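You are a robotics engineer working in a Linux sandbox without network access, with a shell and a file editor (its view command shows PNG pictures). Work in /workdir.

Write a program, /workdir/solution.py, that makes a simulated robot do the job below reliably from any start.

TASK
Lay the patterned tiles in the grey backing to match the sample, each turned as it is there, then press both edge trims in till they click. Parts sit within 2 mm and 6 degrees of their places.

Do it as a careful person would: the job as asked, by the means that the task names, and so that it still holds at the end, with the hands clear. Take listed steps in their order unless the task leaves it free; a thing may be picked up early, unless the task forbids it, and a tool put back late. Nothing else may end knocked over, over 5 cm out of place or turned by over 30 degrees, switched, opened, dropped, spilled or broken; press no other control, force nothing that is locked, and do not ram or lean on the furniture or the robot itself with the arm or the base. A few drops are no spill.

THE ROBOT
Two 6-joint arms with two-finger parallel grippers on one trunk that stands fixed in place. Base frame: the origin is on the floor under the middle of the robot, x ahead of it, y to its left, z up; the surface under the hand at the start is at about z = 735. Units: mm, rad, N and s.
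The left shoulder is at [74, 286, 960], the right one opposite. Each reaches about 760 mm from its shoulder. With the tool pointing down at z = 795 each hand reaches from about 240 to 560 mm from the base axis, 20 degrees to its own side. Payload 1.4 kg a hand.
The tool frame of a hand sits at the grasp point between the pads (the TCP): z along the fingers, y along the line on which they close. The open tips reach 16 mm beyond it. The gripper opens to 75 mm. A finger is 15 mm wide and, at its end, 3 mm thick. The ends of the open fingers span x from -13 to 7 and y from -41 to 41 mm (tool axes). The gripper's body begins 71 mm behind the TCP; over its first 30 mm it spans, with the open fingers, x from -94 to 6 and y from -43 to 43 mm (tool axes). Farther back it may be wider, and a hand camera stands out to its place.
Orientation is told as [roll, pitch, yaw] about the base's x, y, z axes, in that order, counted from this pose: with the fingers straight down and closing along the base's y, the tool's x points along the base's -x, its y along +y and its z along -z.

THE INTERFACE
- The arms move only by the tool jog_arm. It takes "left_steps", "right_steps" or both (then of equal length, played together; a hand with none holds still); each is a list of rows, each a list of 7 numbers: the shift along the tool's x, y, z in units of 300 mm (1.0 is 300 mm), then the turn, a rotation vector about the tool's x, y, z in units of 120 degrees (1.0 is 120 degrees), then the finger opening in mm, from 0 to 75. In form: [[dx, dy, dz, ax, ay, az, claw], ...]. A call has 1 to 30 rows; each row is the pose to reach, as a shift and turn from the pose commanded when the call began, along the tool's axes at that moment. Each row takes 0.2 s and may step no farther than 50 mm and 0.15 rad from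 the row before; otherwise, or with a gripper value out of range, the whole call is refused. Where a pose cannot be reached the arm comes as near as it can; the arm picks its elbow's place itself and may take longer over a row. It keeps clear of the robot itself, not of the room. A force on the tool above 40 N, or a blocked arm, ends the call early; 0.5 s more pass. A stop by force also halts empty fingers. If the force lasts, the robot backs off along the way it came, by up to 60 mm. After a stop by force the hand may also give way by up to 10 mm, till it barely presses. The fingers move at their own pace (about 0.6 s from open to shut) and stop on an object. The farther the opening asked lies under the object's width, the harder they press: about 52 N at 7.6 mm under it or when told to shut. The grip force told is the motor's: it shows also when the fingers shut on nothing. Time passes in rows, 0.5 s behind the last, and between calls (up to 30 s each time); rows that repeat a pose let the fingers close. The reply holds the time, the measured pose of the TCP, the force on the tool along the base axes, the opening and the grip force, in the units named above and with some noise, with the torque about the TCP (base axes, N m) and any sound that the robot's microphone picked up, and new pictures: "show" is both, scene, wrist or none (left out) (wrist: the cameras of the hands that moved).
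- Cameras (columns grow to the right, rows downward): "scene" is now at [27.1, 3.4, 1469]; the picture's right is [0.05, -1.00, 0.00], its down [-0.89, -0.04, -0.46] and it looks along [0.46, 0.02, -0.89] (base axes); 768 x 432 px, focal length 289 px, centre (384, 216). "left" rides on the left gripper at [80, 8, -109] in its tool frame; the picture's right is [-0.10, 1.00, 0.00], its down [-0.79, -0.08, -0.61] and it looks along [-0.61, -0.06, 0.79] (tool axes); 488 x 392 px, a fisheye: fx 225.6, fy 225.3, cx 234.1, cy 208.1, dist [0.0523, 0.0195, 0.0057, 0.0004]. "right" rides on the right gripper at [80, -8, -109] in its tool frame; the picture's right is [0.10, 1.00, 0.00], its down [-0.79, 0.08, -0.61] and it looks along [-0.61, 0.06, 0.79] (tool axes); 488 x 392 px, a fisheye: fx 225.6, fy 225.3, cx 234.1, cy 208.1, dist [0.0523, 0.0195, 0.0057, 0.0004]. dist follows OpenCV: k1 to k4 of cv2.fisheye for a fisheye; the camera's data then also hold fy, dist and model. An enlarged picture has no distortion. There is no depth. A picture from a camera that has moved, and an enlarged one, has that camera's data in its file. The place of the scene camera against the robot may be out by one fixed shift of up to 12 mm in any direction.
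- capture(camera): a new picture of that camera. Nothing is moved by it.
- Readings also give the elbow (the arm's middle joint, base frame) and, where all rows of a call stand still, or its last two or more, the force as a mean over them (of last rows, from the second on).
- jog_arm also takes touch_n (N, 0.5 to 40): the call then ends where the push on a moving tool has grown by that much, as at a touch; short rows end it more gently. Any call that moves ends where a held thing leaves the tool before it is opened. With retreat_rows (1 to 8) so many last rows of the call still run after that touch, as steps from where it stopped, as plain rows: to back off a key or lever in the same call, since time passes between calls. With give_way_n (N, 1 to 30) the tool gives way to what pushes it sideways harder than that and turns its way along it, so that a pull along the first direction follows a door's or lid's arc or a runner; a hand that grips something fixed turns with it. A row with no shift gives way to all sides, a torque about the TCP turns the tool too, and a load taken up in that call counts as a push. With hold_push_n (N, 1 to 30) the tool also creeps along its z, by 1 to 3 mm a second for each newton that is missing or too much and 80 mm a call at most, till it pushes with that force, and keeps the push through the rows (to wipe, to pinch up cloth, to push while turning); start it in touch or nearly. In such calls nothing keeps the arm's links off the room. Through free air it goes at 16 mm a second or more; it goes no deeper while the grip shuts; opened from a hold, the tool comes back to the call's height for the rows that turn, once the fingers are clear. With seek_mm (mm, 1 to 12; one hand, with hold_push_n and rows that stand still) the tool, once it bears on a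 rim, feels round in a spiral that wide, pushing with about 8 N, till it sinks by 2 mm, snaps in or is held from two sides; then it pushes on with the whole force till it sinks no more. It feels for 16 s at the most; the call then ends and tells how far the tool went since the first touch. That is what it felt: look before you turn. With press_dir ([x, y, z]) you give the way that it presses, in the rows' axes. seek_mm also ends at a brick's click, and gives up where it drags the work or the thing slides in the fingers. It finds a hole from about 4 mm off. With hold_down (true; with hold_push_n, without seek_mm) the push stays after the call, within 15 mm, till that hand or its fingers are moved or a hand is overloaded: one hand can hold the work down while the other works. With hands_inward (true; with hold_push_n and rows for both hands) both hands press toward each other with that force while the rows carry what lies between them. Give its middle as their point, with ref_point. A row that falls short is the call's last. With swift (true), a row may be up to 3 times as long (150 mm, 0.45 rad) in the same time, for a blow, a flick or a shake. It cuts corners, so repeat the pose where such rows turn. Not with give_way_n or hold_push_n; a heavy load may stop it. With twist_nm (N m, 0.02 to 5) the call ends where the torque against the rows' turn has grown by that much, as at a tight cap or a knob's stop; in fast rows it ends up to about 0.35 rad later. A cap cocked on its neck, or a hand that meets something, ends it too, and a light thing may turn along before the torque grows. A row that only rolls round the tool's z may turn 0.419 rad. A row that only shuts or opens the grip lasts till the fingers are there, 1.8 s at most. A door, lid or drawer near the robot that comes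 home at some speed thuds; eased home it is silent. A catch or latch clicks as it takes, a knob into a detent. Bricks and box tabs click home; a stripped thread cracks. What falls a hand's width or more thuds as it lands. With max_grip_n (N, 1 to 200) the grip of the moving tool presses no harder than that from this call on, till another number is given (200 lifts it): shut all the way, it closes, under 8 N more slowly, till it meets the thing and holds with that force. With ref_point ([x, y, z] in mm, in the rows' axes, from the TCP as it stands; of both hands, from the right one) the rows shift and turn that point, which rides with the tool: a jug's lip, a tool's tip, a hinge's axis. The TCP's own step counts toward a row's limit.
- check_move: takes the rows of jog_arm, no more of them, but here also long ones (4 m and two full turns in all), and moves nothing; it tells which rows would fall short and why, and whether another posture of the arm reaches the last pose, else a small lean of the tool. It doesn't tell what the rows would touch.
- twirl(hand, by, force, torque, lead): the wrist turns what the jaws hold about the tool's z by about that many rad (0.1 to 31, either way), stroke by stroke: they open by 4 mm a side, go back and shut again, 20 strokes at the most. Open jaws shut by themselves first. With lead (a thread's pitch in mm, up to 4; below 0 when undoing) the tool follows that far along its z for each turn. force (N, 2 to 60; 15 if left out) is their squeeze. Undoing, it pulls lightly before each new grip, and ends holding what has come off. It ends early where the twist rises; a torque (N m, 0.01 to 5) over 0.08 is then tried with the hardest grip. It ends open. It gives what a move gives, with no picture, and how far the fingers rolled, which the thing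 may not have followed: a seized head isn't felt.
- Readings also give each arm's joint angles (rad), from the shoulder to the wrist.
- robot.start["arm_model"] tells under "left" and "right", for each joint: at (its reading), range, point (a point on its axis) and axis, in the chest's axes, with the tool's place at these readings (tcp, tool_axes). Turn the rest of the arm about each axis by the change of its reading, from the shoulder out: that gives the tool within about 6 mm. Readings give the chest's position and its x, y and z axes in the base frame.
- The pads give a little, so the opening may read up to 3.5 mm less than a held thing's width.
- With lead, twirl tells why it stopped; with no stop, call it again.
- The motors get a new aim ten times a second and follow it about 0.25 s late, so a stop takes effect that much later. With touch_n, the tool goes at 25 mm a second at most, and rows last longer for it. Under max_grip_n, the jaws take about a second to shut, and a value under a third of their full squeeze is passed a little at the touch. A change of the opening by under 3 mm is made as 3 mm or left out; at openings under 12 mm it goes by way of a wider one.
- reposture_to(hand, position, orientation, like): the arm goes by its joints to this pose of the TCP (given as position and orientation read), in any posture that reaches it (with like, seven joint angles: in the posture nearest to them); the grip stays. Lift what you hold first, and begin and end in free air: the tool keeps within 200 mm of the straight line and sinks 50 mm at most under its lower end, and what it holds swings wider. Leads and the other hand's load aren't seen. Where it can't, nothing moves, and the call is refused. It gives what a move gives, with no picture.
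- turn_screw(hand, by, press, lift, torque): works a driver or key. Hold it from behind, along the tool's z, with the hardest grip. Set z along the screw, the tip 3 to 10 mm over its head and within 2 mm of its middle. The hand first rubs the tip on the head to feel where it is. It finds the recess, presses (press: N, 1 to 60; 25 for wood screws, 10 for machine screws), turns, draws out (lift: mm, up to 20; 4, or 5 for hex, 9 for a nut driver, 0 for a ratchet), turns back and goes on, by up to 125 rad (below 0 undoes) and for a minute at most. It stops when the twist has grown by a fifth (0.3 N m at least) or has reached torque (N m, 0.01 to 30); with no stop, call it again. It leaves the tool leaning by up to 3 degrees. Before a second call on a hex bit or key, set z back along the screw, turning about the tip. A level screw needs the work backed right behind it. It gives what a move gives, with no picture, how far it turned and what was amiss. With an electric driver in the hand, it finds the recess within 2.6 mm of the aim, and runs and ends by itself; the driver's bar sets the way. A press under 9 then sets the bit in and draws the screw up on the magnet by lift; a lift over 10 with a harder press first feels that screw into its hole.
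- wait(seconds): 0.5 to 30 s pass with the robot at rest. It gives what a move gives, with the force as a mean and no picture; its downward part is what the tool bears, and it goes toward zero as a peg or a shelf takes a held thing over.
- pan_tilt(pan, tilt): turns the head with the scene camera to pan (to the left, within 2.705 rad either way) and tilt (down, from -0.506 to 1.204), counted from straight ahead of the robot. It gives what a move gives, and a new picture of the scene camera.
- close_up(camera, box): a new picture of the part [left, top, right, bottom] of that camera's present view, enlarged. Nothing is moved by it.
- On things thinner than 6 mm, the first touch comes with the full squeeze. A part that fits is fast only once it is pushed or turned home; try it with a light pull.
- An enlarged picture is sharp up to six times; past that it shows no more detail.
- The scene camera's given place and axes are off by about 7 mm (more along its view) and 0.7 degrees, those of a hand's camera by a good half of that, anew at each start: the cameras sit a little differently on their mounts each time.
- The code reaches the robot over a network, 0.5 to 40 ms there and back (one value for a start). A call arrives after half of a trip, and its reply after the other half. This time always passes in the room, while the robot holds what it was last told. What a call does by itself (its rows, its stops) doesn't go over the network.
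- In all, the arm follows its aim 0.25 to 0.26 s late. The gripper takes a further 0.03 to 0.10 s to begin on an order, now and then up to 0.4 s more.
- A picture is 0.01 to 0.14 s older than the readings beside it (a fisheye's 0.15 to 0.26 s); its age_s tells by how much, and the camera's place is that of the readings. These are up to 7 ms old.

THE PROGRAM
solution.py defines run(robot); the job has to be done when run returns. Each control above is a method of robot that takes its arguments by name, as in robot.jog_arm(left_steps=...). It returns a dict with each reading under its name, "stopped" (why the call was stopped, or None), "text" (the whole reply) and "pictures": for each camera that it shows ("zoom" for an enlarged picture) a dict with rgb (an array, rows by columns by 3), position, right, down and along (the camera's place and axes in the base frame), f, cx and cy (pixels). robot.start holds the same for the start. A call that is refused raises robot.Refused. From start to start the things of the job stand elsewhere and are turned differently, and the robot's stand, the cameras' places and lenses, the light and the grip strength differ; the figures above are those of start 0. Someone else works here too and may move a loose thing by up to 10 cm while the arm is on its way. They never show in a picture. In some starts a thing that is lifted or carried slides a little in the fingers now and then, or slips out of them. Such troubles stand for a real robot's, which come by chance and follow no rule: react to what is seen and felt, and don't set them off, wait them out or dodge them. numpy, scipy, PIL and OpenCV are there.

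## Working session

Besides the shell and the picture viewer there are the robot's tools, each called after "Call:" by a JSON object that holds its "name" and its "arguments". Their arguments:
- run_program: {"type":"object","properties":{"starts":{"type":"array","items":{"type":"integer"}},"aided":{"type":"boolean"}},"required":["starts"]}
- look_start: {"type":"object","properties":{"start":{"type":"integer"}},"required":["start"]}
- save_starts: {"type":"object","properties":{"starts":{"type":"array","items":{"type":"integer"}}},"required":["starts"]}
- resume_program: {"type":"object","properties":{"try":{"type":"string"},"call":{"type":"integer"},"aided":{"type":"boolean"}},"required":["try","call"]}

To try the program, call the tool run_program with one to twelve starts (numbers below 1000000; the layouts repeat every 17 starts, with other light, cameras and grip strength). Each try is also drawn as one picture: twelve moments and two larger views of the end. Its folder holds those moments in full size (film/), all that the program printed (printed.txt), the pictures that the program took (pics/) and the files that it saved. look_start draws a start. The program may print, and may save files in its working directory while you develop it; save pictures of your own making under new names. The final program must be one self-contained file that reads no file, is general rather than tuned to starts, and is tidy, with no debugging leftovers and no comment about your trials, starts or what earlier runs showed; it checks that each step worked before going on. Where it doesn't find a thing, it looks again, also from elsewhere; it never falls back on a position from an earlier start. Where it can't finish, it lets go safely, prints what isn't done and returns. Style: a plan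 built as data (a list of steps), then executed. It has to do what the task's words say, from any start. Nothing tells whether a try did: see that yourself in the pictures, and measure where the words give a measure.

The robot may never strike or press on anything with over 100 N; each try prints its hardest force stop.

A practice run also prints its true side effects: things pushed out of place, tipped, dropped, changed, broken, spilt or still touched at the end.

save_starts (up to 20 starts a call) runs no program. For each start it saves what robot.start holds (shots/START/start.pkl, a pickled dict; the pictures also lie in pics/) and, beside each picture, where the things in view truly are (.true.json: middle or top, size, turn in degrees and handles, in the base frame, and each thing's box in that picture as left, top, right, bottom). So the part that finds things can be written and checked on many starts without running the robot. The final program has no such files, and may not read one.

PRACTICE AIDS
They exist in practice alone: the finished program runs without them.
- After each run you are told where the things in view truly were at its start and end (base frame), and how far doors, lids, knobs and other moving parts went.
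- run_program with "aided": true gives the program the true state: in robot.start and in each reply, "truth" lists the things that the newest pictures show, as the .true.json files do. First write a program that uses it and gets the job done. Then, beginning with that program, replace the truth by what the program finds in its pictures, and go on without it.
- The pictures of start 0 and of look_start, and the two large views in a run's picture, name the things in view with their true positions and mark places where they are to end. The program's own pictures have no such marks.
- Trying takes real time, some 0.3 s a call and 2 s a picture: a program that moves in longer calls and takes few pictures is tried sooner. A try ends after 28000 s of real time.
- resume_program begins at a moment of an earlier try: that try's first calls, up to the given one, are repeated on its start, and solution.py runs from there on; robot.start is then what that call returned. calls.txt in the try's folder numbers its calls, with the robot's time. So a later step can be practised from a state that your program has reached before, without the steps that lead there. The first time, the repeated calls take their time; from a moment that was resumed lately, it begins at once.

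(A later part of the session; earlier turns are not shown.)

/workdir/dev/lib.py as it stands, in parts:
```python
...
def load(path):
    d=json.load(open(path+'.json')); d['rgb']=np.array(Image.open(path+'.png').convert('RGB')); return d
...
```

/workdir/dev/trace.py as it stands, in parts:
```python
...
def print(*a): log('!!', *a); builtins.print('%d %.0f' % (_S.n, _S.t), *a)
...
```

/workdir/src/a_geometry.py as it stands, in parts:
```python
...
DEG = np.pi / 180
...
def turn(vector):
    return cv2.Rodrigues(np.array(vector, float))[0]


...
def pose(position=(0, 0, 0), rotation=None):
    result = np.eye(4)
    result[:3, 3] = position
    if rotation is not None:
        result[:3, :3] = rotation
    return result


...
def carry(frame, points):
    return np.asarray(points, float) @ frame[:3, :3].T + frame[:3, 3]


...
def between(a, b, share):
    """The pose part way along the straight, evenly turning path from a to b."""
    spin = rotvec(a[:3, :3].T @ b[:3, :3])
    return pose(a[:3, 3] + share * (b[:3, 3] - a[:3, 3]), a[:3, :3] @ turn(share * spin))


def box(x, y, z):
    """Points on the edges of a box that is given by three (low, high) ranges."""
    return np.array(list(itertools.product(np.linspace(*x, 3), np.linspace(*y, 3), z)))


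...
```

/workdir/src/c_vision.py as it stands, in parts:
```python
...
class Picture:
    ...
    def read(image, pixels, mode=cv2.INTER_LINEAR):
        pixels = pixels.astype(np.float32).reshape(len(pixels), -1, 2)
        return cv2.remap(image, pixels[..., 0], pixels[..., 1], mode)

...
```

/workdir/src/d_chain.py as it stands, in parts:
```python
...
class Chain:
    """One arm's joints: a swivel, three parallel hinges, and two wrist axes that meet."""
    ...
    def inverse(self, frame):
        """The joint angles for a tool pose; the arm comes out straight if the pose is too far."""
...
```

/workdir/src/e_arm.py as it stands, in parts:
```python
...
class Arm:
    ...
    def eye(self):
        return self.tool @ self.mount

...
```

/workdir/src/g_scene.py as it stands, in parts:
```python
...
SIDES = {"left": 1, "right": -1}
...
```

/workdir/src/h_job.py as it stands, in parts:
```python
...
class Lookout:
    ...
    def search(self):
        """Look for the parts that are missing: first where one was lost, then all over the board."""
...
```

```bash
cd /workdir && cat dev/x_body.py; ls /tmp/B.pkl runs/016_start18; head -c 1500 runs/016_start18/printed.txt; cat dev/p2.py; cat dev/lib.py
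```

```text
import pickle
def run(robot):
    rng = np.random.default_rng(int(robot.start["left_position"][0])); out = []
    arms = {s: Arm(robot, s) for s in SIDES}
    for s, a in arms.items(): a.move(view(s, *PARKED))
    for s, a in arms.items():
        a.move(view(s, 380, 60, 850))
        here = a.chain.forward(a.aim)[0]
        for k in range(220):
            y, z, yaw = rng.uniform(-200, 300), rng.choice([760, 775, 810, 900]), rng.choice([0, -90, 90, -45, 45, 180]) + rng.uniform(-5, 5)
            pitch, roll = rng.choice([0, 0, -10, -20, 10]), rng.choice([0, 0, -10, 10])
            frames = [pose((x, y * SIDES[s], z), turn(Y * roll * DEG)) @ hand(0, 0, 0, yaw * DEG, pitch * DEG) for x in np.arange(330, 156, -6)]
            if a.room(frames[0]) < 0.03: continue
            rows = [(untwist(inv(here) @ f) / ROW_UNITS).tolist() + [40] for f in frames]
            try: r = robot.check_move(**{s + "_steps": rows})
            except robot.Refused as e: print(e); continue
            if len(out) < 4: print(r)
            out.append((s, y, z, yaw, pitch, roll, frames, r["text"]))
        a.move(view(s, *PARKED))
    pickle.dump((out, {k: v for k, v in robot.start.items() if k != 'pictures'}), open('body.pkl', 'wb'))
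/tmp/B.pkl

runs/016_start18:
body.pkl
calls.txt
film
film.png
pics
printed.txt
solution.py
{'stopped': None, 'text': 'left hand would fall short: row 19, 20, 21, 22, 23, 24, 25, 26, 27, 28, 29 (row 19: joint 6 at its end (1 is at the shoulder); short by 7.0 mm and 0.0 rad; no clear posture reaches the last pose from here)', 'left hand would fall short': 'row 19, 20, 21, 22, 23, 24, 25, 26, 27, 28, 29 (row 19: joint 6 at its end (1 is at the shoulder); short by 7.0 mm and 0.0 rad; no clear posture reaches the last pose from here)', 'truth': [{'name': 'yellow patterned tile', 'centre': [385.0, -150.0, 759.0], 'size': [50.0, 50.0, 8.0], 'yaw': 87.0, 'tilt': 0, 'foot_top_z': [755.0, 763.0]}, {'name': 'blue patterned tile', 'centre': [295.0, 300.0, 759.0], 'size': [50.0, 50.0, 8.0], 'yaw': -93.0, 'tilt': 0, 'foot_top_z': [755.0, 763.0]}, {'name': 'green patterned tile', 'centre': [340.0, 390.0, 759.0], 'size': [50.0, 50.0, 8.0], 'yaw': 177.0, 'tilt': 0, 'foot_top_z': [755.0, 763.0]}, {'name': 'blue patterned tile', 'centre': [340.0, -240.0, 759.0], 'size': [50.0, 50.0, 8.0], 'yaw': -177.0, 'tilt': 0, 'foot_top_z': [755.0, 763.0]}, {'name': 'yellow patterned tile', 'centre': [385.0, 300.0, 759.0], 'size': [50.0, 50.0, 8.0], 'yaw': -90.0, 'tilt': 0, 'foot_top_z': [755.0, 763.0]}, {'name': 'blue patterned tile', 'centre': [295.0, -150.0, 759.0], 'size': [50.0, 50.0, 8.0], 'yaw': 3.0, 'tilt': 0, 'foot_top_z': [755.0, 763.0]}, {'name': 'yellow patterned tile', 'centre': [430.0, -240.0, 759.0], 'size': [50.0, 50.0, 8.0], 'yaw': -93.0, 'tilt': 0, 'foot_top_z': [755.0, 763.0]},exec(open('/workdir/dev/lib.py').read())
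W=[('blue',3),('yellow',1),('green',1),('yellow',2),('blue',2),('yellow',3),('blue',1),('green',3),('blue',0),('yellow',0)]
class R: pass
def mk(s):
    r=R(); r.start=pickle.load(open(f'shots/{s}/start.pkl','rb')); j=Job(r)
    TT=truth(s); b=np.array([t for t in TT if 'backing' in t['name']][0]['centre'])*[1,1,0]+[0,0,765]
    for a in j.arms.values(): a.base=pose(-b)
    T0=truth(11); sc=j.scene; sc.wanted=W; sc.sample=EASEL
    sc.loose=[Part(t['name'].split()[0],flat(*(np.array(t['centre'])-[365,25,761]),(t['yaw']+90*('blue' in t['name']))*DEG)) for t in T0 if 'patterned' in t['name']]
    tr=[Part('trim',flat(*(np.array(t['centre'])-b)[:2],3,wrap((t['yaw']+90)*DEG,np.pi))) for t in TT if 'trim' in t['name']]
    if len(tr)<2: tr=[Part('trim',flat(x,0,3)) for x in(130,175)]
    sc.loose+=tr
    return j,b
def ang(g): 
    return '%s%d'%(g.side[0],round((np.pi-tilt(g.frame))/DEG))
if __name__=='__main__':
  for s in(0,1,2,3,4,5,6,7,8,9,10):
    j,b=mk(s); sc=j.scene; o=[]; t0=time.time()
    for cell in(0,5,1,6,2,7,3,8,4,9):
        j.planner.tried.clear()
        while cell not in sc.laid:
            m=j.planner.tile_move(cell); sc.loose.remove(m.tile)
            if m.spot is None: sc.laid.add(m.cell)
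            else: sc.loose.append(Part(m.tile.kind,m.spot))
            o.append('%d:%s%s'%(m.cell,ang(m.grip),'' if m.spot is None else '>%s'%m.spot[:2,3]))
    t1=time.time()
    for slot in(0,1):
        j.planner.tried.clear()
        m=j.planner.trim_move(slot); sc.loose.remove(m.trim); sc.slotted.add(slot)
        g=j.planner.touch(flat(SLOTS[slot],0,15.5),(0,20),m.grip.side)
        o.append('| x%.0f %s f%d p%.0f r%.0f off%.0f press %s'%(m.trim.frame[0,3],m.grip.side[0],m.flip,(np.pi-tilt(m.square))/DEG,norm(rotvec((m.grip.frame@inv(m.square))[:3,:3]))/DEG,carry(m.square,(0,0,16))[1],ang(g)))
    print(s,b[:2],'%.1f %.1f'%(t1-t0,time.time()-t1),' '.join(o))
    o=[]
    for name,L,base in(('F',FIRST_VIEWS,1),('Sa',SAMPLE_VIEWS,0),('Su',SURVEY_VIEWS,0),('Se',SEARCH_VIEWS,0),('C',CHECK_VIEWS,0)):
      for side in SIDES:
        a=j.arms[side]; q=[]
        for v in L:
            T=view(side,*v); T=a.base@T if base else T; T2=a.within_reach(T)
            q.append('X' if a.room(T2)<0 else 'S' if sc.near_sample(carry(T2,HAND_POINTS)) else '%.0f'%norm((T2-T)[:3,3]))
        o.append(name+side[0]+':'+','.join(q))
    print('     ',' '.join(o))
import glob as _g, pickle, json, time, sys
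from PIL import Image
for _f in sorted(_g.glob('/workdir/src/*.py')): exec(compile(open(_f).read(),_f,'exec'))
np.set_printoptions(precision=2,suppress=True,linewidth=200)
def load(path):
    d=json.load(open(path+'.json')); d['rgb']=np.array(Image.open(path+'.png').convert('RGB')); return d
def truth(s):
    T={}
    for c in ['scene','left','right']:
        for t in json.load(open(f'/workdir/shots/{s}/pics/000_{c}.true.json'))['things']: T[(t['name'],tuple(t['centre']))]=t
    return list(T.values())
def draw(pic,items,scale=2,mask=None):
    im=np.clip(pic.rgb,0,255).astype(np.uint8).copy()
    if mask is not None: im[mask==0]=im[mask==0]//2+np.array([0,0,90],np.uint8)
    im=cv2.resize(im,None,fx=scale,fy=scale,interpolation=cv2.INTER_CUBIC)
    for T,P,c in items:
        for u in pic.project(carry(T,P)): cv2.circle(im,tuple(np.round(((u+.5)*scale-.5)*8).astype(int).tolist()),8,c,-1,cv2.LINE_AA,3)
    return im
def grid(ims,cols,out='/tmp/m.png'):
    h=max(i.shape[0] for i in ims); w=max(i.shape[1] for i in ims); W=np.zeros((h*((len(ims)+cols-1)//cols),w*cols,3),np.uint8)
    for k,i in enumerate(ims): W[k//cols*h:k//cols*h+i.shape[0],k%cols*w:k%cols*w+i.shape[1]]=i
    Image.fromarray(W).save(out)
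def plot(series,w=300,h=240,title=''):
    im=np.full((h,w,3),255,np.uint8); xs=np.concatenate([np.array(x,float) for x,y in series]); ys=np.concatenate([np.array(y,float) for x,y in series])
    fx=lambda x:10+(w-20)*(np.array(x)-xs.min())/(np.ptp(xs)+1e-9); fy=lambda y:h-10-(h-30)*(np.array(y)-ys.min())/(np.ptp(ys)+1e-9)
    for k,(x,y) in enumerate(series):
        c=[(200,0,0),(0,0,200),(0,150,0),(150,100,0)][k%4]; P=np.c_[fx(x),fy(y)].astype(np.int32); cv2.polylines(im,[P],False,c,1,cv2.LINE_AA)
        for p in P: cv2.circle(im,tuple(p.tolist()),2,c,-1)
    cv2.putText(im,'%s x%.0f..%.0f y%.1f..%.1f'%(title,xs.min(),xs.max(),ys.min(),ys.max()),(4,14),0,.42,(0,0,0),1,cv2.LINE_AA); return im
_LK={}
def look(run,n):
    """picture, tool, mount, scene, load of a traced look"""
    if run not in _LK: _LK[run]={l[0]:(*l,f) for l,f in zip(pickle.load(open(f'/workdir/runs/{run}/trace.pkl','rb'))[0],sorted((f for f in _g.glob(f'/workdir/runs/{run}/pics/*.png') if '/000_' not in f),key=lambda f:int(f.split('/')[-1].split('_')[0])))}
    _,side,tool,mount,gap,sd,ld=_LK[run][n][:7]
    p=Picture(load(_LK[run][n][-1][:-4])); p.whole=p.free; p.free=p.masked(inv(mount),hand_bodies(gap))
    sc=Scene(); vars(sc).update(sd); sc.loose=[Part(*x) for x in sd['loose']]
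    return p,tool,mount,sc,ld
U=np.repeat([1,DEG],3)
```

```bash
cd /workdir && grep -n -i "body" runs/014_start*/log.txt | cut -c1-420 | head -30
```

```text
runs/014_start18/log.txt:244: 374   478    jog left F [-1.2  2.7  0. ] gap 74.9 ["left hand out of reach, approached as far as the arm can: row 10 (row 10: the arm would meet the robot's body; short by 3.0 mm and 0.017 rad)"]
runs/014_start18/log.txt:249: 382   495    jog right F [ 0.1 -0.3 -0.3] gap 27.4 ["right hand out of reach, approached as far as the arm can: row 2 (row 2: the arm would meet the robot's body; short by 9.0 mm and 0.0 rad)"]
runs/014_start18/log.txt:254: 388   501    jog right F [0.8 0.1 0.6] gap 27.0 ["right hand out of reach, approached as far as the arm can: row 2 (row 2: the arm would meet the robot's body; short by 4.0 mm and 0.0 rad)"]
runs/014_start18/log.txt:259: 396   519    jog left F [-0.1  2.5  0.6] gap 27.0 ["left hand out of reach, approached as far as the arm can: row 2 (row 2: the arm would meet the robot's body; short by 5.0 mm and 0.0 rad)"]
runs/014_start18/log.txt:264: 402   525    jog left F [-0.4  0.6  0.4] gap 27.4 ["left hand out of reach, approached as far as the arm can: row 2 (row 2: the arm would meet the robot's body; short by 10.0 mm and 0.0 rad)"]
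runs/014_start18/log.txt:269: 410   542    jog right F [ 1.2  0.2 -0.2] gap 26.6 ["right hand out of reach, approached as far as the arm can: row 2 (row 2: the arm would meet the robot's body; short by 9.0 mm and 0.0 rad)"]
runs/014_start18/log.txt:274: 416   549    jog right F [-0.4  0.1  1.2] gap 27.0 ["right hand out of reach, approached as far as the arm can: row 2 (row 2: the arm would meet the robot's body; short by 10.0 mm and 0.0 rad)"]
runs/014_start18/log.txt:279: 424   566    jog left F [0.4 1.3 0.8] gap 27.0 ["left hand out of reach, approached as far as the arm can: row 2 (row 2: the arm would meet the robot's body; short by 3.0 mm and 0.0 rad)"]
runs/014_start27/log.txt:173: 270   352    jog left F [ 0.6 -3.  -0.5] gap 63.0 ["left hand out of reach, approached as far as the arm can: row 7 (row 7: the arm would meet the robot's body; short by 3.0 mm and 0.0 rad)"]
```

```bash
cd /workdir && sed -n 238,285p runs/014_start18/log.txt | cut -c1-220; sed -n 165,185p runs/014_start27/log.txt | cut -c1-220
cat > /tmp/q.py <<'E'
exec(open('/workdir/dev/lib.py').read())
import re
out,st=pickle.load(open('/workdir/runs/016_start18/body.pkl','rb'))
ch={s:Chain(st,s) for s in SIDES}
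rows=[]
for s,y,z,yaw,pitch,roll,frames,text in out:
    m=re.search(r'\(row (\d+): ([^;]*);',text)
    why=m.group(2) if m else 'ok'
    k=int(m.group(1))-1 if m else len(frames)-1
    rows.append((why[:30],))
print(Counter(rows))
print(ch['left'].points, ch['left'].axes, ch['left'].limits, ch['left'].wrist_in_tool)
B=pickle.load(open('/tmp/B.pkl','rb'))
print(type(B),[np.shape(b) for b in B])
E
python3 /tmp/q.py
```

```text
 371   472       miss [-0.  -0.2  0.   0.   0.  -0.1] xy 0.28
 371   472       miss [-0.6  0.1 -0.  -0.1  0.  -0.2] xy 0.66
 373   475     kit 0.95 n635 [-0.1  0.1  0.9 -0.1 -0.  -0.1] 
 373   475       miss [ 0.2 -0.1  0.  -0.  -0.  -0.8] xy 0.51
 373   475 STEP stand the near trim in its slot
 373   475  take trim [-142. -112.    3.] left flip 2 pitch 0 roll 0
 374   478    jog left F [-1.2  2.7  0. ] gap 74.9 ["left hand out of reach, approached as far as the arm can: row 10 (row 10: the arm would meet the robot's body; short by 3.0 mm and 0.017 rad)"]
 374   478 !! stand the near trim in its slot: the left arm stopped: out of reach
 374   478  recover
 377   482  take trim [-142. -112.    3.] right flip 0 pitch 0 roll 0
 381   494     kit 1.00 n159 [-0.6  0.6  2.5  0.2  0.3  0.1] 
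 382   495    jog right F [ 0.1 -0.3 -0.3] gap 27.4 ["right hand out of reach, approached as far as the arm can: row 2 (row 2: the arm would meet the robot's body; short by 9.0 mm and 0.0 rad)"]
 382   495 !! stand the near trim in its slot: the right arm stopped: out of reach
 382   495  recover
 385   499  take trim [-142. -112.    3.] right flip 0 pitch 10 roll 0
 387   500     kit 0.96 n235 [ 2.1  0.5  0.7  0.1 -0.1 -0.4] 
 388   501    jog right F [0.8 0.1 0.6] gap 27.0 ["right hand out of reach, approached as far as the arm can: row 2 (row 2: the arm would meet the robot's body; short by 4.0 mm and 0.0 rad)"]
 388   501 !! stand the near trim in its slot: the right arm stopped: out of reach
 388   501  recover
 391   505  take trim [-142. -112.    3.] left flip 2 pitch 10 roll 0
 395   518     kit 0.97 n389 [ 0.4 -3.   3.4 -0.4  0.4 -0. ] 
 396   519    jog left F [-0.1  2.5  0.6] gap 27.0 ["left hand out of reach, approached as far as the arm can: row 2 (row 2: the arm would meet the robot's body; short by 5.0 mm and 0.0 rad)"]
 396   519 !! stand the near trim in its slot: the left arm stopped: out of reach
 396   519  recover
 399   523  take trim [-142. -112.    3.] left flip 2 pitch 0 roll 0
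 401   524     kit 0.94 n428 [ 0.7 -1.9  2.  -0.4  0.1 -0. ] 
 402   525    jog left F [-0.4  0.6  0.4] gap 27.4 ["left hand out of reach, approached as far as the arm can: row 2 (row 2: the arm would meet the robot's body; short by 10.0 mm and 0.0 rad)"]
 402   525 !! stand the near trim in its slot: the left arm stopped: out of reach
 402   525  recover
 405   529  take trim [-142. -112.    3.] right flip 0 pitch 0 roll 0
 409   541     kit 0.96 n107 [-0.3  0.8  1.   0.1  0.   0.1] 
 410   542    jog right F [ 1.2  0.2 -0.2] gap 26.6 ["right hand out of reach, approached as far as the arm can: row 2 (row 2: the arm would meet the robot's body; short by 9.0 mm and 0.0 rad)"]
 410   542 !! stand the near trim in its slot: the right arm stopped: out of reach
 410   542  recover
 413   546  take trim [-142. -112.    3.] right flip 0 pitch 10 roll 0
 415   547     kit 0.96 n180 [ 1.1 -0.5  2.   0.5  0.2 -0.2] 
 416   549    jog right F [-0.4  0.1  1.2] gap 27.0 ["right hand out of reach, approached as far as the arm can: row 2 (row 2: the arm would meet the robot's body; short by 10.0 mm and 0.0 rad)"]
 416   549 !! stand the near trim in its slot: the right arm stopped: out of reach
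 416   549  recover
 419   552  take trim [-142. -112.    3.] left flip 2 pitch 10 roll 0
 423   565     kit 0.95 n414 [ 0.3 -2.6  1.  -0.4  0.1  0. ] 
 424   566    jog left F [0.4 1.3 0.8] gap 27.0 ["left hand out of reach, approached as far as the arm can: row 2 (row 2: the arm would meet the robot's body; short by 3.0 mm and 0.0 rad)"]
 424   566 !! stand the near trim in its slot: the left arm stopped: out of reach
 424   566 STEP get clear
 424   566  recover
 427   570 STEP take the hands away
 429   577 !! Not done: stand the near trim in its slot; press the near trim home; stand the far trim in its slot; press the far trim home; check the finished panel
 262   337       miss [-0.5 -0.9  0.5  0.   0.1  0.1] xy 0.89
 263   338       TRUTH yellow patterned tile [288. 179. 769.] 180.0 0
 263   338   let go
 266   341     kit 0.94 n659 [-0.3 -0.2  0.   0.   0.   0. ] 
 267   341     tile 1.00 y0 0.97 [-0.1 -0.   0.   0.1 -0.  -0.1]  F [-0.2 -0.3  0.5]
 267   341       miss [-0.1 -0.   0.   0.1 -0.  -0.1] xy 0.18
 267   341 STEP lay the tile in row 2, column 4
 267   341  take blue [ -70. -224.    0.] left pitch 0 cell 8 False
 270   352    jog left F [ 0.6 -3.  -0.5] gap 63.0 ["left hand out of reach, approached as far as the arm can: row 7 (row 7: the arm would meet the robot's body; short by 3.0 mm and 0.0 rad)"]
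 270   352 !! lay the tile in row 2, column 4: the left arm stopped: out of reach
 270   352  recover
 273   356  take blue [ -70. -224.    0.] left pitch 0 cell 8 False
 276   366     tile 1.00 b0 0.99 [-3.5 -1.8 -0.1  0.4  1.  -0.1]  F [-0.6  1.  -0.5]
 278   368     tile 1.00 b0 0.99 [ 0.2 -0.3  0.2  0.1  0.1 -0.1]  F [-0.9  1.6  0.9]
 281   370     tile 1.00 b0 0.99 [-0.3  0.1  0.1 -0.1 -0.1  0. ]  F [ 0.3 -0.4  1.1]
 281   370   close
 283   374   held gap 49.3 F [-1.   0.7 -0.9]
 286   381     tile 0.86 b0 0.98 [ 0.5  0.8  1.4  0.3 -0.3  0.1]  F [0.6 0.4 0.2]
 287   381     kit 0.93 n433 [ 1.9  2.3 -0.4  0.3 -0.   0.2] 
 292   386     tile 0.93 b0 0.99 [ 0.  -0.1 -0.2  0.1  0.5 -0.2]  F [ 0.9 -1.  -1.6]
 293   386     kit 0.96 n408 [-0.2 -0.4  0.5 -0.1 -0.2 -0.1] 
Counter({("the arm would meet the robot's",): 218, ('ok',): 50, ('joint 6 at its end (1 is at th',): 15})
[[  60.1  300.   919.2]
 [  76.6  288.6  960.1]
 [ 157.3  233.  1205.2]
 [ 365.    89.8 1208.1]
 [ 397.9   67.2 1134.3]
 [ 365.4   89.3 1098.8]] [[ 0.    0.   -1.  ]
 [ 0.57  0.82  0.  ]
 [ 0.57  0.82  0.  ]
 [ 0.57  0.82  0.  ]
 [ 0.82 -0.57  0.01]
 [-0.    0.01  1.  ]] [[-2.58  3.02]
 [-1.54  2.06]
 [ 0.03  3.05]
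 [-1.54  1.54]
 [ 0.03  3.11]
 [-2.06  2.06]] [ -44.02    0.01 -166.24]
<class 'tuple'> [(218, 15), (6127, 15)]
```

```bash
cd /workdir && cat > /tmp/q.py <<'E'
exec(open('/workdir/dev/lib.py').read())
import re
out,st=pickle.load(open('/workdir/runs/016_start18/body.pkl','rb'))
ch={s:Chain(st,s) for s in SIDES}
R=[]
for s,y,z,yaw,pitch,roll,frames,text in out:
    m=re.search(r'\(row (\d+): ([^;]*);[^\d]*([\d.]+) mm',text)
    if not m or 'body' not in m.group(2): continue
    k=int(m.group(1))-1
    if k==0: continue
    f=between(frames[k-1],frames[k],.5); c=ch[s]; q=c.inverse(f)
    # joint points
    fr=np.eye(4); P=[]
    for point, axis, change in zip(c.points, c.axes, q - c.home):
        P.append(carry(fr,point)); r=turn(axis*change); fr=fr@pose(point-r@point,r)
    M=(1,SIDES[s],1)
    cam=carry(f,(80,8*SIDES[s],-109))
    R.append(np.r_[q/DEG,P[2]*M,P[3]*M,carry(f,c.wrist_in_tool)*M,cam*M,f[:3,3]*M,yaw*SIDES[s],pitch,roll])
R=np.array(R); R=R[np.argsort(R[:,13])]
np.set_printoptions(formatter={'float':'{:5.0f}'.format},linewidth=220)
print('q6 | elbow | knuckle | wrist | cam | tcp | yaw pitch roll')
for r in R[::2]: print(r[:6],r[6:9],r[9:12],r[12:15],r[15:18],r[18:21],r[21:])
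E
python3 /tmp/q.py
```

```text
q6 | elbow | knuckle | wrist | cam | tcp | yaw pitch roll
[   75    53    66    59   100  -102] [  120    78  1120] [  183  -158  1056] [  184  -160   983] [  316  -162   948] [  256  -157   826] [  183    10     0]
[   77    48    71    60    90  -103] [  111    89  1135] [  167  -147  1066] [  167  -147   992] [  292  -154   935] [  212  -147   826] [  180     0     0]
[   72    51    69    66   103   -20] [  130    85  1125] [  206  -145  1053] [  203  -137   979] [  224    -5   948] [  234   -65   826] [  -93    10   -10]
[   72    41    83    38   100    28] [  119   115  1158] [  190  -110  1069] [  196  -132   999] [  131   -59   902] [  208  -142   827] [  -43   -20     0]
[   62    53    73    44   107    59] [  168    94  1117] [  277  -112  1022] [  282  -124   949] [  186  -111   853] [  298  -123   777] [   -2   -10   -10]
[   72    45    84    47   100    71] [  124   102  1146] [  195  -114  1036] [  196  -118   962] [   84  -107   885] [  182  -117   791] [   -1     0   -10]
[   75    38    88    48   109    72] [  107   122  1167] [  166  -104  1072] [  169  -111   999] [   72   -99   902] [  184  -112   827] [   -2   -20     0]
[   69    43    81    56    90   -24] [  132   114  1154] [  217  -107  1066] [  217  -107   992] [  231    17   935] [  219   -63   826] [  -93     0     0]
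[   70    46    90    41    99   -23] [  133   105  1145] [  208   -97  1013] [  209  -101   939] [  233    22   885] [  240   -57   776] [  -93     0   -10]
[   68    43    88    45    99    22] [  134   113  1152] [  217   -94  1034] [  219   -98   960] [  149    -4   890] [  217   -67   791] [  -46     0   -10]
[   65    46    83    57    91   107] [  149   109  1142] [  245   -97  1032] [  241   -89   958] [  141  -158   897] [  201   -98   791] [   42   -10    10]
[   71    40    94    43    99    74] [  123   122  1163] [  195   -83  1036] [  196   -87   962] [   84   -86   884] [  182   -90   791] [    3     0   -10]
[   68    44    87    57   108   114] [  135   112  1151] [  218   -96  1037] [  215   -87   964] [  139  -149   867] [  226   -76   792] [   44   -20     0]
[   67    38    88    58    99   117] [  131   131  1168] [  221   -84  1072] [  219   -78   998] [  140  -158   920] [  210   -89   827] [   49   -10     0]
[   69    30   102    30    99    26] [  115   157  1188] [  194   -51  1069] [  202   -72   999] [  135    -2   902] [  214   -83   827] [  -42   -20     0]
[   63    41    95    42   108   109] [  149   127  1158] [  246   -62  1022] [  247   -63   948] [  178  -138   856] [  267   -74   777] [   46   -10   -10]
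[   63    40    95    45    90    15] [  146   130  1162] [  243   -62  1031] [  243   -62   957] [  166    35   900] [  214   -29   791] [  -48     0     0]
[   67    36   102    42    90    70] [  129   140  1174] [  210   -52  1031] [  210   -52   957] [   86   -50   900] [  166   -54   791] [    3     0     0]
[   62    35   103    28    71   -27] [  141   148  1176] [  239   -35  1033] [  247   -50   961] [  243    46   864] [  216   -65   792] [  -93   -20    10]
[   66    37   105    38    90    65] [  134   138  1172] [  216   -43  1016] [  216   -43   942] [   92   -34   885] [  172   -43   776] [   -0   -10    10]
[   71    28   113    31   109    69] [  107   163  1193] [  171   -25  1037] [  175   -34   964] [   78   -24   867] [  190   -34   792] [   -1   -20     0]
[   66    37   109    39   104   -27] [  133   138  1171] [  210   -34  1003] [  208   -28   929] [  231   103   898] [  240    44   776] [  -94    10   -10]
[   57    43    96    57    81     6] [  169   132  1153] [  281   -41  1008] [  270   -25   937] [  186    81   916] [  197    30   791] [  -50    10    10]
[   59    39   104    43    81   100] [  156   141  1165] [  258   -27  1007] [  254   -22   934] [  147   -97   894] [  193   -51   776] [   41     0    10]
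[   56    43    96    56    80    10] [  171   134  1153] [  286   -37  1007] [  275   -20   936] [  182    78   917] [  197    30   791] [  -44    10    10]
[   58    35   106    44   109   105] [  150   154  1176] [  255   -16  1022] [  251   -10   949] [  178   -75   852] [  262     1   777] [   46   -20     0]
[   59    34   111    36    90   109] [  145   157  1180] [  243    -8  1016] [  243    -8   942] [  156   -96   885] [  214   -41   776] [   49     0     0]
[   55    35   102    55    74    53] [  158   161  1177] [  280   -13  1040] [  271    -0   968] [  135     7   956] [  173    -1   826] [    0    10    10]
[   68    21   116    47   118   113] [  104   194  1206] [  184    -1  1068] [  182     3   994] [  124   -57   886] [  223    14   827] [   43   -20   -10]
[   58    36   110    47    88   -37] [  154   151  1173] [  254    -7  1003] [  245     7   931] [  254   139   894] [  222    80   776] [  -93    10    10]
[   62    22   114    47   100   105] [  115   196  1205] [  216     7  1072] [  215    10   998] [  127   -60   920] [  204     0   827] [   43   -10     0]
[   62    18   119    34    86   -23] [  109   210  1211] [  209    25  1071] [  215    14   998] [  213   127   920] [  213    29   827] [  -85   -10     0]
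[   62    21   117    42    90   -31] [  113   200  1207] [  210    14  1066] [  210    15   992] [  226   138   935] [  213    58   826] [  -94     0     0]
[   61    25   120    35    90    60] [  125   184  1199] [  216    19  1031] [  217    19   957] [   93    28   900] [  172    20   791] [   -1     0     0]
[   62    24   123    28    99   -24] [  119   189  1202] [  206    27  1029] [  209    22   955] [  217   146   898] [  234    66   791] [  -85     0   -10]
[   61    27   123    31    90    61] [  126   179  1196] [  211    24  1016] [  211    24   942] [   87    32   885] [  167    24   776] [   -0    10   -10]
[   57    20   118    42    90   104] [  120   207  1208] [  232    31  1066] [  232    31   992] [  141   -54   935] [  202    -1   826] [   47     0     0]
[   50    29   118    21   106    52] [  154   187  1192] [  272    44  1021] [  283    31   949] [  185    35   852] [  298    32   777] [    3   -20     0]
[   57    27   121    42   101   103] [  137   183  1195] [  237    31  1021] [  230    41   948] [  142   -23   865] [  211    53   777] [   46   -20    10]
[   52    23   115    47    82    97] [  137   201  1202] [  263    38  1058] [  258    44   984] [  157   -39   944] [  199    13   826] [   45     0    10]
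[   59    19   128    31   108   108] [  115   209  1210] [  209    52  1037] [  210    49   963] [  145   -30   872] [  231    38   792] [   49   -10   -10]
[   58    21   127    32    90    55] [  121   204  1207] [  217    52  1031] [  217    52   957] [   94    67   900] [  173    56   791] [   -3    10   -10]
[   59    22   129    32   104   -29] [  122   198  1205] [  210    52  1019] [  208    56   945] [  220   189   912] [  234   129   791] [  -89    10   -10]
[   53    19   128    22    70   -35] [  124   214  1209] [  232    68  1034] [  240    57   961] [  235   154   864] [  210    42   792] [  -92   -20    10]
[   57    13   127    40    90    54] [  105   232  1217] [  216    63  1066] [  216    63   992] [   93    78   935] [  172    66   826] [   -3     0     0]
[   54    22   130    28    90   -31] [  131   202  1204] [  229    66  1016] [  229    66   942] [  226   190   885] [  225   109   776] [  -85     0     0]
[   56    18   129    37   109   104] [  117   215  1211] [  218    63  1037] [  215    68   964] [  143     3   867] [  226    79   792] [   47   -20     0]
[   50    23   127    33   110    97] [  139   207  1203] [  253    72  1023] [  251    75   949] [  179     9   852] [  262    86   777] [   47   -20     0]
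[   59    16   137    21    98    57] [  108   221  1214] [  192    81  1022] [  195    75   948] [   84    86   870] [  181    75   777] [   -2   -10     0]
[   55    17   131    37   110   103] [  115   220  1213] [  218    71  1037] [  215    76   964] [  143    10   867] [  226    87   792] [   47   -20     0]
[   49    21   132    21   118    91] [  134   215  1207] [  242    89  1018] [  248    83   944] [  188    24   836] [  289    93   777] [   42   -20   -10]
[   54     9   133    38    90   -35] [   96   251  1221] [  214    90  1066] [  214    90   992] [  219   214   935] [  213   134   826] [  -88     0     0]
[   52    13   138    29    90    48] [  110   236  1217] [  216   102  1031] [  216   102   957] [   93   118   900] [  172   105   791] [   -4     0     0]
[   55     8   143    23    98    53] [   93   253  1221] [  192   113  1036] [  196   107   962] [   84   118   885] [  182   108   791] [   -1     0   -10]
[   48    16   137    28   100    97] [  122   231  1214] [  232   109  1022] [  231   111   948] [  152    31   870] [  222   100   777] [   49   -10     0]
[   50    11   141    22    98     8] [  105   248  1220] [  215   118  1034] [  221   112   960] [  145   200   889] [  217   141   791] [  -41     0   -10]
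[   43    14   129    45    83    -1] [  122   243  1216] [  266   110  1057] [  259   116   984] [  166   207   942] [  199   146   826] [  -43     0    10]
[   40    20   126    50    78    36] [  143   230  1209] [  286   111  1039] [  271   124   968] [  135   137   956] [  173   127   826] [   -2    10    10]
[   42     9   136    36    80    85] [  105   260  1221] [  247   132  1057] [  247   133   983] [  145    48   948] [  194    83   826] [   44    10     0]
[   46     7   138    42    97   -42] [   95   264  1222] [  228   129  1056] [  222   135   983] [  225   268   948] [  219   208   826] [  -88    10     0]
[   47     1   142    38    90    49] [   76   283  1224] [  210   139  1066] [  210   139   992] [   86   143   935] [  166   137   826] [    2     0     0]
[   41    16   140    31    93    84] [  129   241  1214] [  247   138  1017] [  241   144   943] [  141    73   882] [  201   134   776] [   43   -10    10]
[   33    14   141     8   100    28] [  131   254  1216] [  264   168  1019] [  282   156   949] [  186   170   853] [  298   157   777] [   -3   -10   -10]
[   42     9   148    22    90    39] [  107   257  1221] [  216   158  1016] [  216   158   942] [   93   173   885] [  172   160   776] [   -3     0     0]
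[   36     7   146    27    90    84] [  104   269  1222] [  238   172  1031] [  238   172   957] [  148    86   900] [  208   139   791] [   48     0     0]
[   37     2   150    16    83    -2] [   83   283  1224] [  217   182  1035] [  229   173   963] [  146   243   880] [  211   162   792] [  -41   -20    10]
[   35    15   146    28    84    36] [  130   250  1216] [  245   169  1006] [  236   175   933] [  104   182   898] [  164   174   776] [    1    10     0]
[   33     6   138    44    85    77] [  101   274  1222] [  262   171  1057] [  253   177   984] [  150    96   944] [  193   146   826] [   44     0    10]
[   35    -2   144    38    90    75] [   69   294  1224] [  230   180  1066] [  230   180   992] [  130   106   935] [  196   152   826] [   40     0     0]
[   49   -21   158    29   104    43] [    9   357  1206] [  150   198  1070] [  163   184   999] [   66   198   902] [  178   183   827] [   -3   -20     0]
[   34     7   151    22    90   -55] [  105   270  1222] [  225   187  1016] [  225   188   942] [  232   312   885] [  225   232   776] [  -90     0     0]
[   35    -6   148    38    90    39] [   53   305  1223] [  216   193  1066] [  216   193   992] [   92   190   935] [  172   189   826] [    5     0     0]
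[   28    10   145    28    81    70] [  119   269  1220] [  257   196  1021] [  253   198   948] [  151   115   913] [  200   149   791] [   43    10     0]
[   35   -15   153    37   109    76] [   20   328  1215] [  191   209  1073] [  196   206   999] [  119   146   902] [  208   216   827] [   42   -20     0]
[   26     3   143    44    94   -23] [   89   286  1224] [  259   205  1056] [  248   210   983] [  167   315   948] [  200   265   826] [  -49    10     0]
[   30   -13   152    31    88   -12] [   25   320  1217] [  204   217  1071] [  215   211   998] [  137   292   920] [  204   221   827] [  -42   -10     0]
[   29    -6   157    20    94    25] [   55   303  1223] [  203   220  1036] [  213   214   963] [  102   230   885] [  199   215   792] [   -4   -10     0]
[   26   -11   150    45    99   117] [   35   313  1220] [  218   221  1072] [  213   224   998] [  206   112   920] [  213   210   827] [   90   -10     0]
[   24     1   156    20    99    71] [   84   289  1224] [  222   227  1022] [  226   226   948] [  144   149   870] [  216   215   777] [   47   -10     0]
[   23    -1   159    13    94    63] [   76   293  1224] [  211   235  1019] [  222   230   946] [  133   156   872] [  217   202   776] [   40     0   -10]
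[   21     6   149    35    87   -67] [  103   284  1223] [  252   228  1027] [  241   232   954] [  233   357   897] [  210   276   791] [  -87     0    10]
[   26   -28   139    72   105    73] [  -33   345  1193] [  192   237  1161] [  188   239  1088] [  103   171  1005] [  169   250   917] [   49   -20    10]
[   18    11   150    24    81    58] [  127   279  1219] [  255   237  1006] [  249   239   933] [  144   159   898] [  194   192   776] [   41    10     0]
[   17    -2   145    38    90    16] [   70   297  1224] [  259   240  1066] [  259   240   992] [  135   251   935] [  214   241   826] [   -1     0     0]
[   16     6   149    35    87   -72] [  105   287  1223] [  258   241  1027] [  246   245   954] [  240   369   897] [  216   289   791] [  -88     0    10]
[   24   -29   163    29   113    67] [  -37   343  1192] [  162   255  1065] [  182   247   994] [  126   183   886] [  223   258   827] [   45   -20   -10]
[   19    -4   164    10    93   -72] [   63   299  1223] [  193   253  1012] [  204   249   939] [  225   373   885] [  234   293   776] [  -91     0   -10]
[   15     1   152    26    90   -25] [   85   293  1224] [  242   250  1031] [  242   250   957] [  152   337   900] [  208   279   791] [  -40     0     0]
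[   13    -3   145    38    91    17] [   66   299  1224] [  258   254  1066] [  258   254   992] [  134   254   935] [  214   253   826] [    4   -10    10]
[   15   -13   154    40    90   101] [   21   311  1217] [  216   258  1066] [  216   258   992] [  200   135   935] [  213   215   826] [   86     0     0]
[   21   -47   146    62    81   -26] [ -100   362  1141] [  134   271  1159] [  155   263  1089] [   97   341   992] [  166   251   917] [  -48   -20     0]
[   10    -2   144    38    90     8] [   71   298  1224] [  265   264  1066] [  264   264   992] [  141   276   935] [  220   265   826] [   -2     0     0]
[   10    -6   158    18    92    14] [   53   301  1223] [  220   272  1035] [  232   269   962] [  120   268   884] [  218   266   791] [    4     0   -10]
[    9    -0   157    26   110    99] [   79   297  1224] [  229   273  1023] [  225   274   949] [  217   177   852] [  225   289   777] [   90   -20     0]
[    9   -15   155    40    90    97] [   13   307  1215] [  214   277  1066] [  214   277   992] [  203   153   935] [  213   233   826] [   88     0     0]
[    8   -16   154    40   105    52] [    9   307  1214] [  215   278  1072] [  218   278   998] [  129   214   916] [  199   289   827] [   46   -20    10]
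[    6   -20   136    64    90     6] [  -11   307  1208] [  235   283  1156] [  235   283  1082] [  110   290  1025] [  190   283   916] [    0     0     0]
[    5    -7   158    19    90     2] [   49   301  1222] [  219   286  1036] [  231   285   963] [  120   298   885] [  217   285   792] [   -3   -10     0]
[    6   -32   144    68    80    92] [  -60   313  1183] [  188   287  1147] [  188   286  1073] [  170   155  1038] [  183   214   916] [   86    10     0]
[    3    -2   147    41    82    49] [   71   299  1224] [  259   289  1056] [  251   289   983] [  153   200   948] [  200   237   826] [   46    10     0]
[    3   -16   165    14    98    49] [    8   303  1214] [  184   293  1034] [  205   292   963] [  136   217   871] [  225   282   792] [   46   -10   -10]
[    2    -7   157    27    70   -84] [   49   300  1222] [  221   294  1038] [  224   294   964] [  226   391   867] [  225   279   792] [  -86   -20     0]
[    1    -4   157    27    90    89] [   64   300  1224] [  227   296  1031] [  227   296   957] [  213   173   900] [  225   252   791] [   87     0     0]
[   -0   -33   143    71    90    86] [  -65   300  1181] [  186   300  1156] [  186   300  1082] [  170   177  1025] [  183   256   916] [   86     0     0]
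[   -3    -1   158    24    70   -91] [   73   301  1224] [  225   308  1023] [  225   308   949] [  230   405   852] [  225   293   777] [  -89   -20     0]
[   -6    -7   164    13    79    83] [   49   299  1222] [  197   314  1018] [  208   315   945] [  204   183   909] [  234   243   791] [   89    10   -10]
[   -6    -6   149    47    91    87] [   55   299  1223] [  249   320  1063] [  236   319   990] [  226   195   934] [  210   275   826] [   94     0    10]
[  -14   -11   155    39    80    75] [   31   293  1219] [  218   338  1057] [  215   337   983] [  204   205   948] [  213   265   826] [   89    10     0]
[  -16   -10   163    17    87    76] [   36   293  1220] [  192   339  1027] [  204   343   954] [  210   218   897] [  234   299   791] [   92     0   -10]
```

```bash
cd /workdir && cat > /tmp/q.py <<'E'
exec(open('/workdir/dev/lib.py').read())
import re
from scipy.optimize import minimize
out,st=pickle.load(open('/workdir/runs/016_start18/body.pkl','rb'))
ch={s:Chain(st,s) for s in SIDES}
B=[];OK=[]
for s,y,z,yaw,pitch,roll,frames,text in out:
    m=re.search(r'\(row (\d+): ([^;]*);[^\d]*([\d.]+) mm',text)
    k=int(m.group(1))-1 if m else len(frames)
    OK+=[(s,f) for f in frames[max(0,k-3):k]]
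    if m and 'body' in m.group(2) and k>0: B.append((s,between(frames[k-1],frames[k],.5),yaw*SIDES[s],pitch,roll))
def ring(r,z,cx=0): return [(cx+r*np.cos(a),r*np.sin(a),z) for a in np.arange(8)*np.pi/4]
def pts(p):
    X0,Z0,w,camz,camx=p
    return np.r_[box((-7,7),(-23,23),(16,)),box((-40,7),(-50,50),(-55,)),box((-80,7),(-w,w),(-75,)),box((camx-40,camx),(-22,22),(camz,))]
def clr(p,F):
    P=np.einsum('nij,kj->nki',F[:,:3,:3],pts(p))+F[:,None,:3,3]
    return np.maximum(P[...,0]-p[0],P[...,2]-p[1]).min(1)
FB=np.array([b[1] for b in B]); FO=np.array([b[1] for b in OK])
W=np.array([carry(b[1],ch[b[0]].wrist_in_tool)*(1,SIDES[b[0]],1) for b in B])
mid=(W[:,1]>-40)&(W[:,1]<205)
def cost(p): return np.sum(np.minimum(np.abs(clr(p,FB[mid])),10))+np.sum(np.minimum(np.maximum(0,-clr(p,FO)),10))
best=min((minimize(cost,[162,z0,w,-90,100],method='Nelder-Mead') for z0 in(830,850,870) for w in (50,62)),key=lambda r:r.fun)
print(best.x,best.fun); c=clr(best.x,FB)
print(np.percentile(c[mid],[0,5,25,50,75,95,100]), np.percentile(clr(best.x,FO),[0,1,5]))
for k in np.argsort(W[:,1]):
    if abs(c[k])>7: print(W[k].round(),FB[k][:3,3].round(),np.round(B[k][2:]),'%.0f'%c[k], (ch[B[k][0]].inverse(B[k][1])/DEG).round())
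E
python3 /tmp/q.py
```

```text
[ 159.35  882.79   62.56 -123.     70.78] 403.61805381919555
[-6.1  -4.28 -0.68  1.78  3.62 14.57 29.5 ] [-8.62 -2.18  0.98]
[ 167. -147.  992.] [ 212. -147.  826.] [180.   0.   0.] 12 [  77.   48.   71.   60.   90. -103.]
[ 282. -124.  949.] [298. 123. 777.] [ -2. -10. -10.] 29 [ 62.  53.  73.  44. 107.  59.]
[ 168. -121.  992.] [ 212. -119.  826.] [183.   0.   0.] 10 [  76.   43.   82.   56.   90. -102.]
[ 217. -107.  992.] [219. -63. 826.] [-93.   0.   0.] 8 [ 69.  43.  81.  56.  90. -24.]
[ 246. -107.  961.] [ 216. -122.  792.] [-92. -20.  10.] 8 [ 65.  44.  87.  34.  72. -23.]
[239. -85. 996.] [210. -71. 827.] [-92. -10.  10.] 11 [ 65.  39.  87.  49.  76. -26.]
[247. -63. 948.] [267.  74. 777.] [ 46. -10. -10.] 11 [ 63.  41.  95.  42. 108. 109.]
[247. -50. 961.] [216. -65. 792.] [-93. -20.  10.] 9 [ 62.  35. 103.  28.  71. -27.]
[270. -25. 937.] [197.  30. 791.] [-50.  10.  10.] 8 [57. 43. 96. 57. 81.  6.]
[275. -20. 936.] [197. -30. 791.] [-44.  10.  10.] 12 [56. 43. 96. 56. 80. 10.]
[251. -10. 949.] [262.  -1. 777.] [ 46. -20.   0.] 11 [ 58.  35. 106.  44. 109. 105.]
[268.  12. 943.] [313.  13. 777.] [  4. -20. -10.] 29 [ 54.  30. 118.  15. 115.  55.]
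[257.  21. 949.] [268. -32. 777.] [ 45. -20.   0.] 16 [ 55.  31. 114.  39. 110. 101.]
[283.  31. 949.] [298.  32. 777.] [  3. -20.   0.] 29 [ 50.  29. 118.  21. 106.  52.]
[258.  44. 984.] [199.  13. 826.] [45.  0. 10.] 9 [ 52.  23. 115.  47.  82.  97.]
[257.  64. 949.] [268.  75. 777.] [ 44. -20.   0.] 15 [ 50.  25. 124.  33. 110.  95.]
[251.  75. 949.] [262. -86. 777.] [ 47. -20.   0.] 12 [ 50.  23. 127.  33. 110.  97.]
[246.  76. 954.] [216. 120. 791.] [-89.   0.  10.] 8 [ 50.  22. 126.  38.  82. -39.]
[248.  83. 944.] [289.  93. 777.] [ 42. -20. -10.] 19 [ 49.  21. 132.  21. 118.  91.]
[259. 116. 984.] [199. 146. 826.] [-43.   0.  10.] 10 [ 43.  14. 129.  45.  83.  -1.]
[282. 156. 949.] [298. 157. 777.] [ -3. -10. -10.] 29 [ 33.  14. 141.   8. 100.  28.]
[262. 176. 949.] [205. 210. 791.] [-49.   0.  10.] 8 [ 31.  14. 139.  35.  85. -18.]
[213. 214. 963.] [ 199. -215.  792.] [ -4. -10.   0.] 15 [ 29.  -6. 157.  20.  94.  25.]
[181. 214. 999.] [196. 214. 827.] [ -0. -20.   0.] 11 [ 36. -24. 159.  28. 101.  33.]
[ 188.  239. 1088.] [ 169. -250.  917.] [ 49. -20.  10.] 17 [ 26. -28. 139.  72. 105.  73.]
[259. 240. 992.] [214. 241. 826.] [-1.  0.  0.] 47 [ 17.  -2. 145.  38.  90.  16.]
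[246. 245. 954.] [216. 289. 791.] [-88.   0.  10.] 8 [ 16.   6. 149.  35.  87. -72.]
[ 184.  245. 1088.] [183. 260. 917.] [-86. -10.   0.] 17 [ 24. -32. 141.  67.  81. -62.]
[259. 247. 982.] [187. 246. 825.] [ 1.  0. 10.] 18 [ 15.   3. 143.  44.  87.  16.]
[264. 252. 992.] [220. 253. 826.] [-2.  0.  0.] 52 [ 13.  -1. 144.  38.  90.  11.]
[258. 254. 992.] [ 214. -253.  826.] [  4. -10.  10.] 43 [ 13.  -3. 145.  38.  91.  17.]
[234. 258. 942.] [ 190. -255.  776.] [4. 0. 0.] 16 [ 13.   3. 156.  21.  90.  18.]
[ 155.  263. 1089.] [166. 251. 917.] [-48. -20.   0.] 17 [ 21. -47. 146.  62.  81. -26.]
[264. 264. 992.] [220. 265. 826.] [-2.  0.  0.] 52 [ 10.  -2. 144.  38.  90.   8.]
[259. 265. 984.] [199. 235. 826.] [43.  0. 10.] 10 [ 10.   1. 144.  45.  88.  53.]
[232. 269. 962.] [ 218. -266.  791.] [  4.   0. -10.] 17 [ 10.  -6. 158.  18.  92.  14.]
[251. 276. 949.] [ 262. -287.  777.] [ 46. -20.   0.] 11 [  7.   2. 156.  10. 106.  52.]
[ 235.  283. 1082.] [ 190. -283.  916.] [0. 0. 0.] 24 [  6. -20. 136.  64.  90.   6.]
[ 190.  283. 1089.] [189. 268. 917.] [-92. -20.   0.] 17 [  7. -33. 141.  70.  70. -85.]
[231. 285. 963.] [217. 285. 792.] [ -3. -10.   0.] 18 [  5.  -7. 158.  19.  90.   2.]
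[ 231.  286. 1088.] [ 217. -286.  917.] [ -0. -10.   0.] 53 [  5. -25. 137.  57.  91.   5.]
[ 188.  286. 1073.] [ 183. -214.  916.] [86. 10.  0.] 17 [  6. -32. 144.  68.  80.  92.]
[ 235.  287. 1089.] [250. 287. 917.] [ -3. -20.   0.] 84 [  4. -27. 139.  48.  91.   2.]
[ 203.  292. 1082.] [ 172. -261.  916.] [45.  0.  0.] 17 [  3. -29. 140.  68.  90.  48.]
[ 186.  300. 1082.] [ 183. -256.  916.] [86.  0.  0.] 17 [ -0. -33. 143.  71.  90.  86.]
[236. 319. 990.] [210. 275. 826.] [94.  0. 10.] 8 [ -6.  -6. 149.  47.  91.  87.]
[ 187.  345. 1073.] [183. 273. 916.] [87. 10.  0.] 17 [-20. -29. 143.  70.  81.  67.]
```

```bash
cd /workdir && cat >> /tmp/q.py <<'E'
print('-----')
def pts(p):
    X0,Z0,w,camz,camx,pz=p
    return np.r_[box((-7,7),(-23,23),(16,)),box((-80,7),(-w,w),(pz,)),box((60,camx),(-25,25),(camz,))]
rng=np.random.default_rng(0)
def cost(p): 
    c=clr(p,FB[mid]); return np.sum(np.minimum(np.where(c>0,3*c,-c),30))
best=min((minimize(cost,np.array([165,850,58,-95,100,-70])+rng.normal(size=6)*[3,15,5,10,10,10],method='Nelder-Mead') for k in range(30)),key=lambda r:r.fun)
print(best.x,best.fun); c=clr(best.x,FB)
print(np.percentile(c[mid],[0,5,25,50,75,95,100]))
for k in np.argsort(W[:,1]):
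    if (c[k]>4 or c[k]<-12) and W[k,1]<215: print(W[k].round(),FB[k][:3,3].round(),np.round(B[k][2:]),'%.0f'%c[k], (ch[B[k][0]].inverse(B[k][1])/DEG).round())
E
python3 /tmp/q.py | sed -n '/-----/,$p'
```

```text
-----
[ 162.    890.09   63.4  -152.05   88.24  -64.09] 427.5743978468198
[-12.56  -7.33  -3.67  -0.92  -0.     6.39  15.  ]
[239. -85. 996.] [210. -71. 827.] [-92. -10.  10.] 8 [ 65.  39.  87.  49.  76. -26.]
[275. -20. 936.] [197. -30. 791.] [-44.  10.  10.] 6 [56. 43. 96. 56. 80. 10.]
[182.   3. 994.] [223.  14. 827.] [ 43. -20. -10.] -13 [ 68.  21. 116.  47. 118. 113.]
[255.  10. 983.] [193.  39. 826.] [-40.   0.  10.] 7 [ 56.  28. 108.  49.  82.  15.]
[258.  44. 984.] [199.  13. 826.] [45.  0. 10.] 7 [ 52.  23. 115.  47.  82.  97.]
[259. 116. 984.] [199. 146. 826.] [-43.   0.  10.] 7 [ 43.  14. 129.  45.  83.  -1.]
[240. 143. 993.] [201. 154. 826.] [-48. -10.  10.] 7 [ 41.   4. 138.  36.  82.  -7.]
[253. 177. 984.] [ 193. -146.  826.] [44.  0. 10.] 7 [ 33.   6. 138.  44.  85.  77.]
[211. 189. 964.] [226. 190. 792.] [  1. -20.   0.] 15 [ 36.  -5. 157.  12. 102.  35.]
[217. 205. 964.] [ 232. -206.  792.] [  2. -20.   0.] 15 [ 31.  -6. 158.  11. 101.  32.]
[256. 208. 984.] [ 199. -241.  826.] [-50.   0.  10.] 8 [ 25.   4. 141.  44.  86. -25.]
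[213. 214. 963.] [ 199. -215.  792.] [ -4. -10.   0.] 14 [ 29.  -6. 157.  20.  94.  25.]
[181. 214. 999.] [196. 214. 827.] [ -0. -20.   0.] 5 [ 36. -24. 159.  28. 101.  33.]
```

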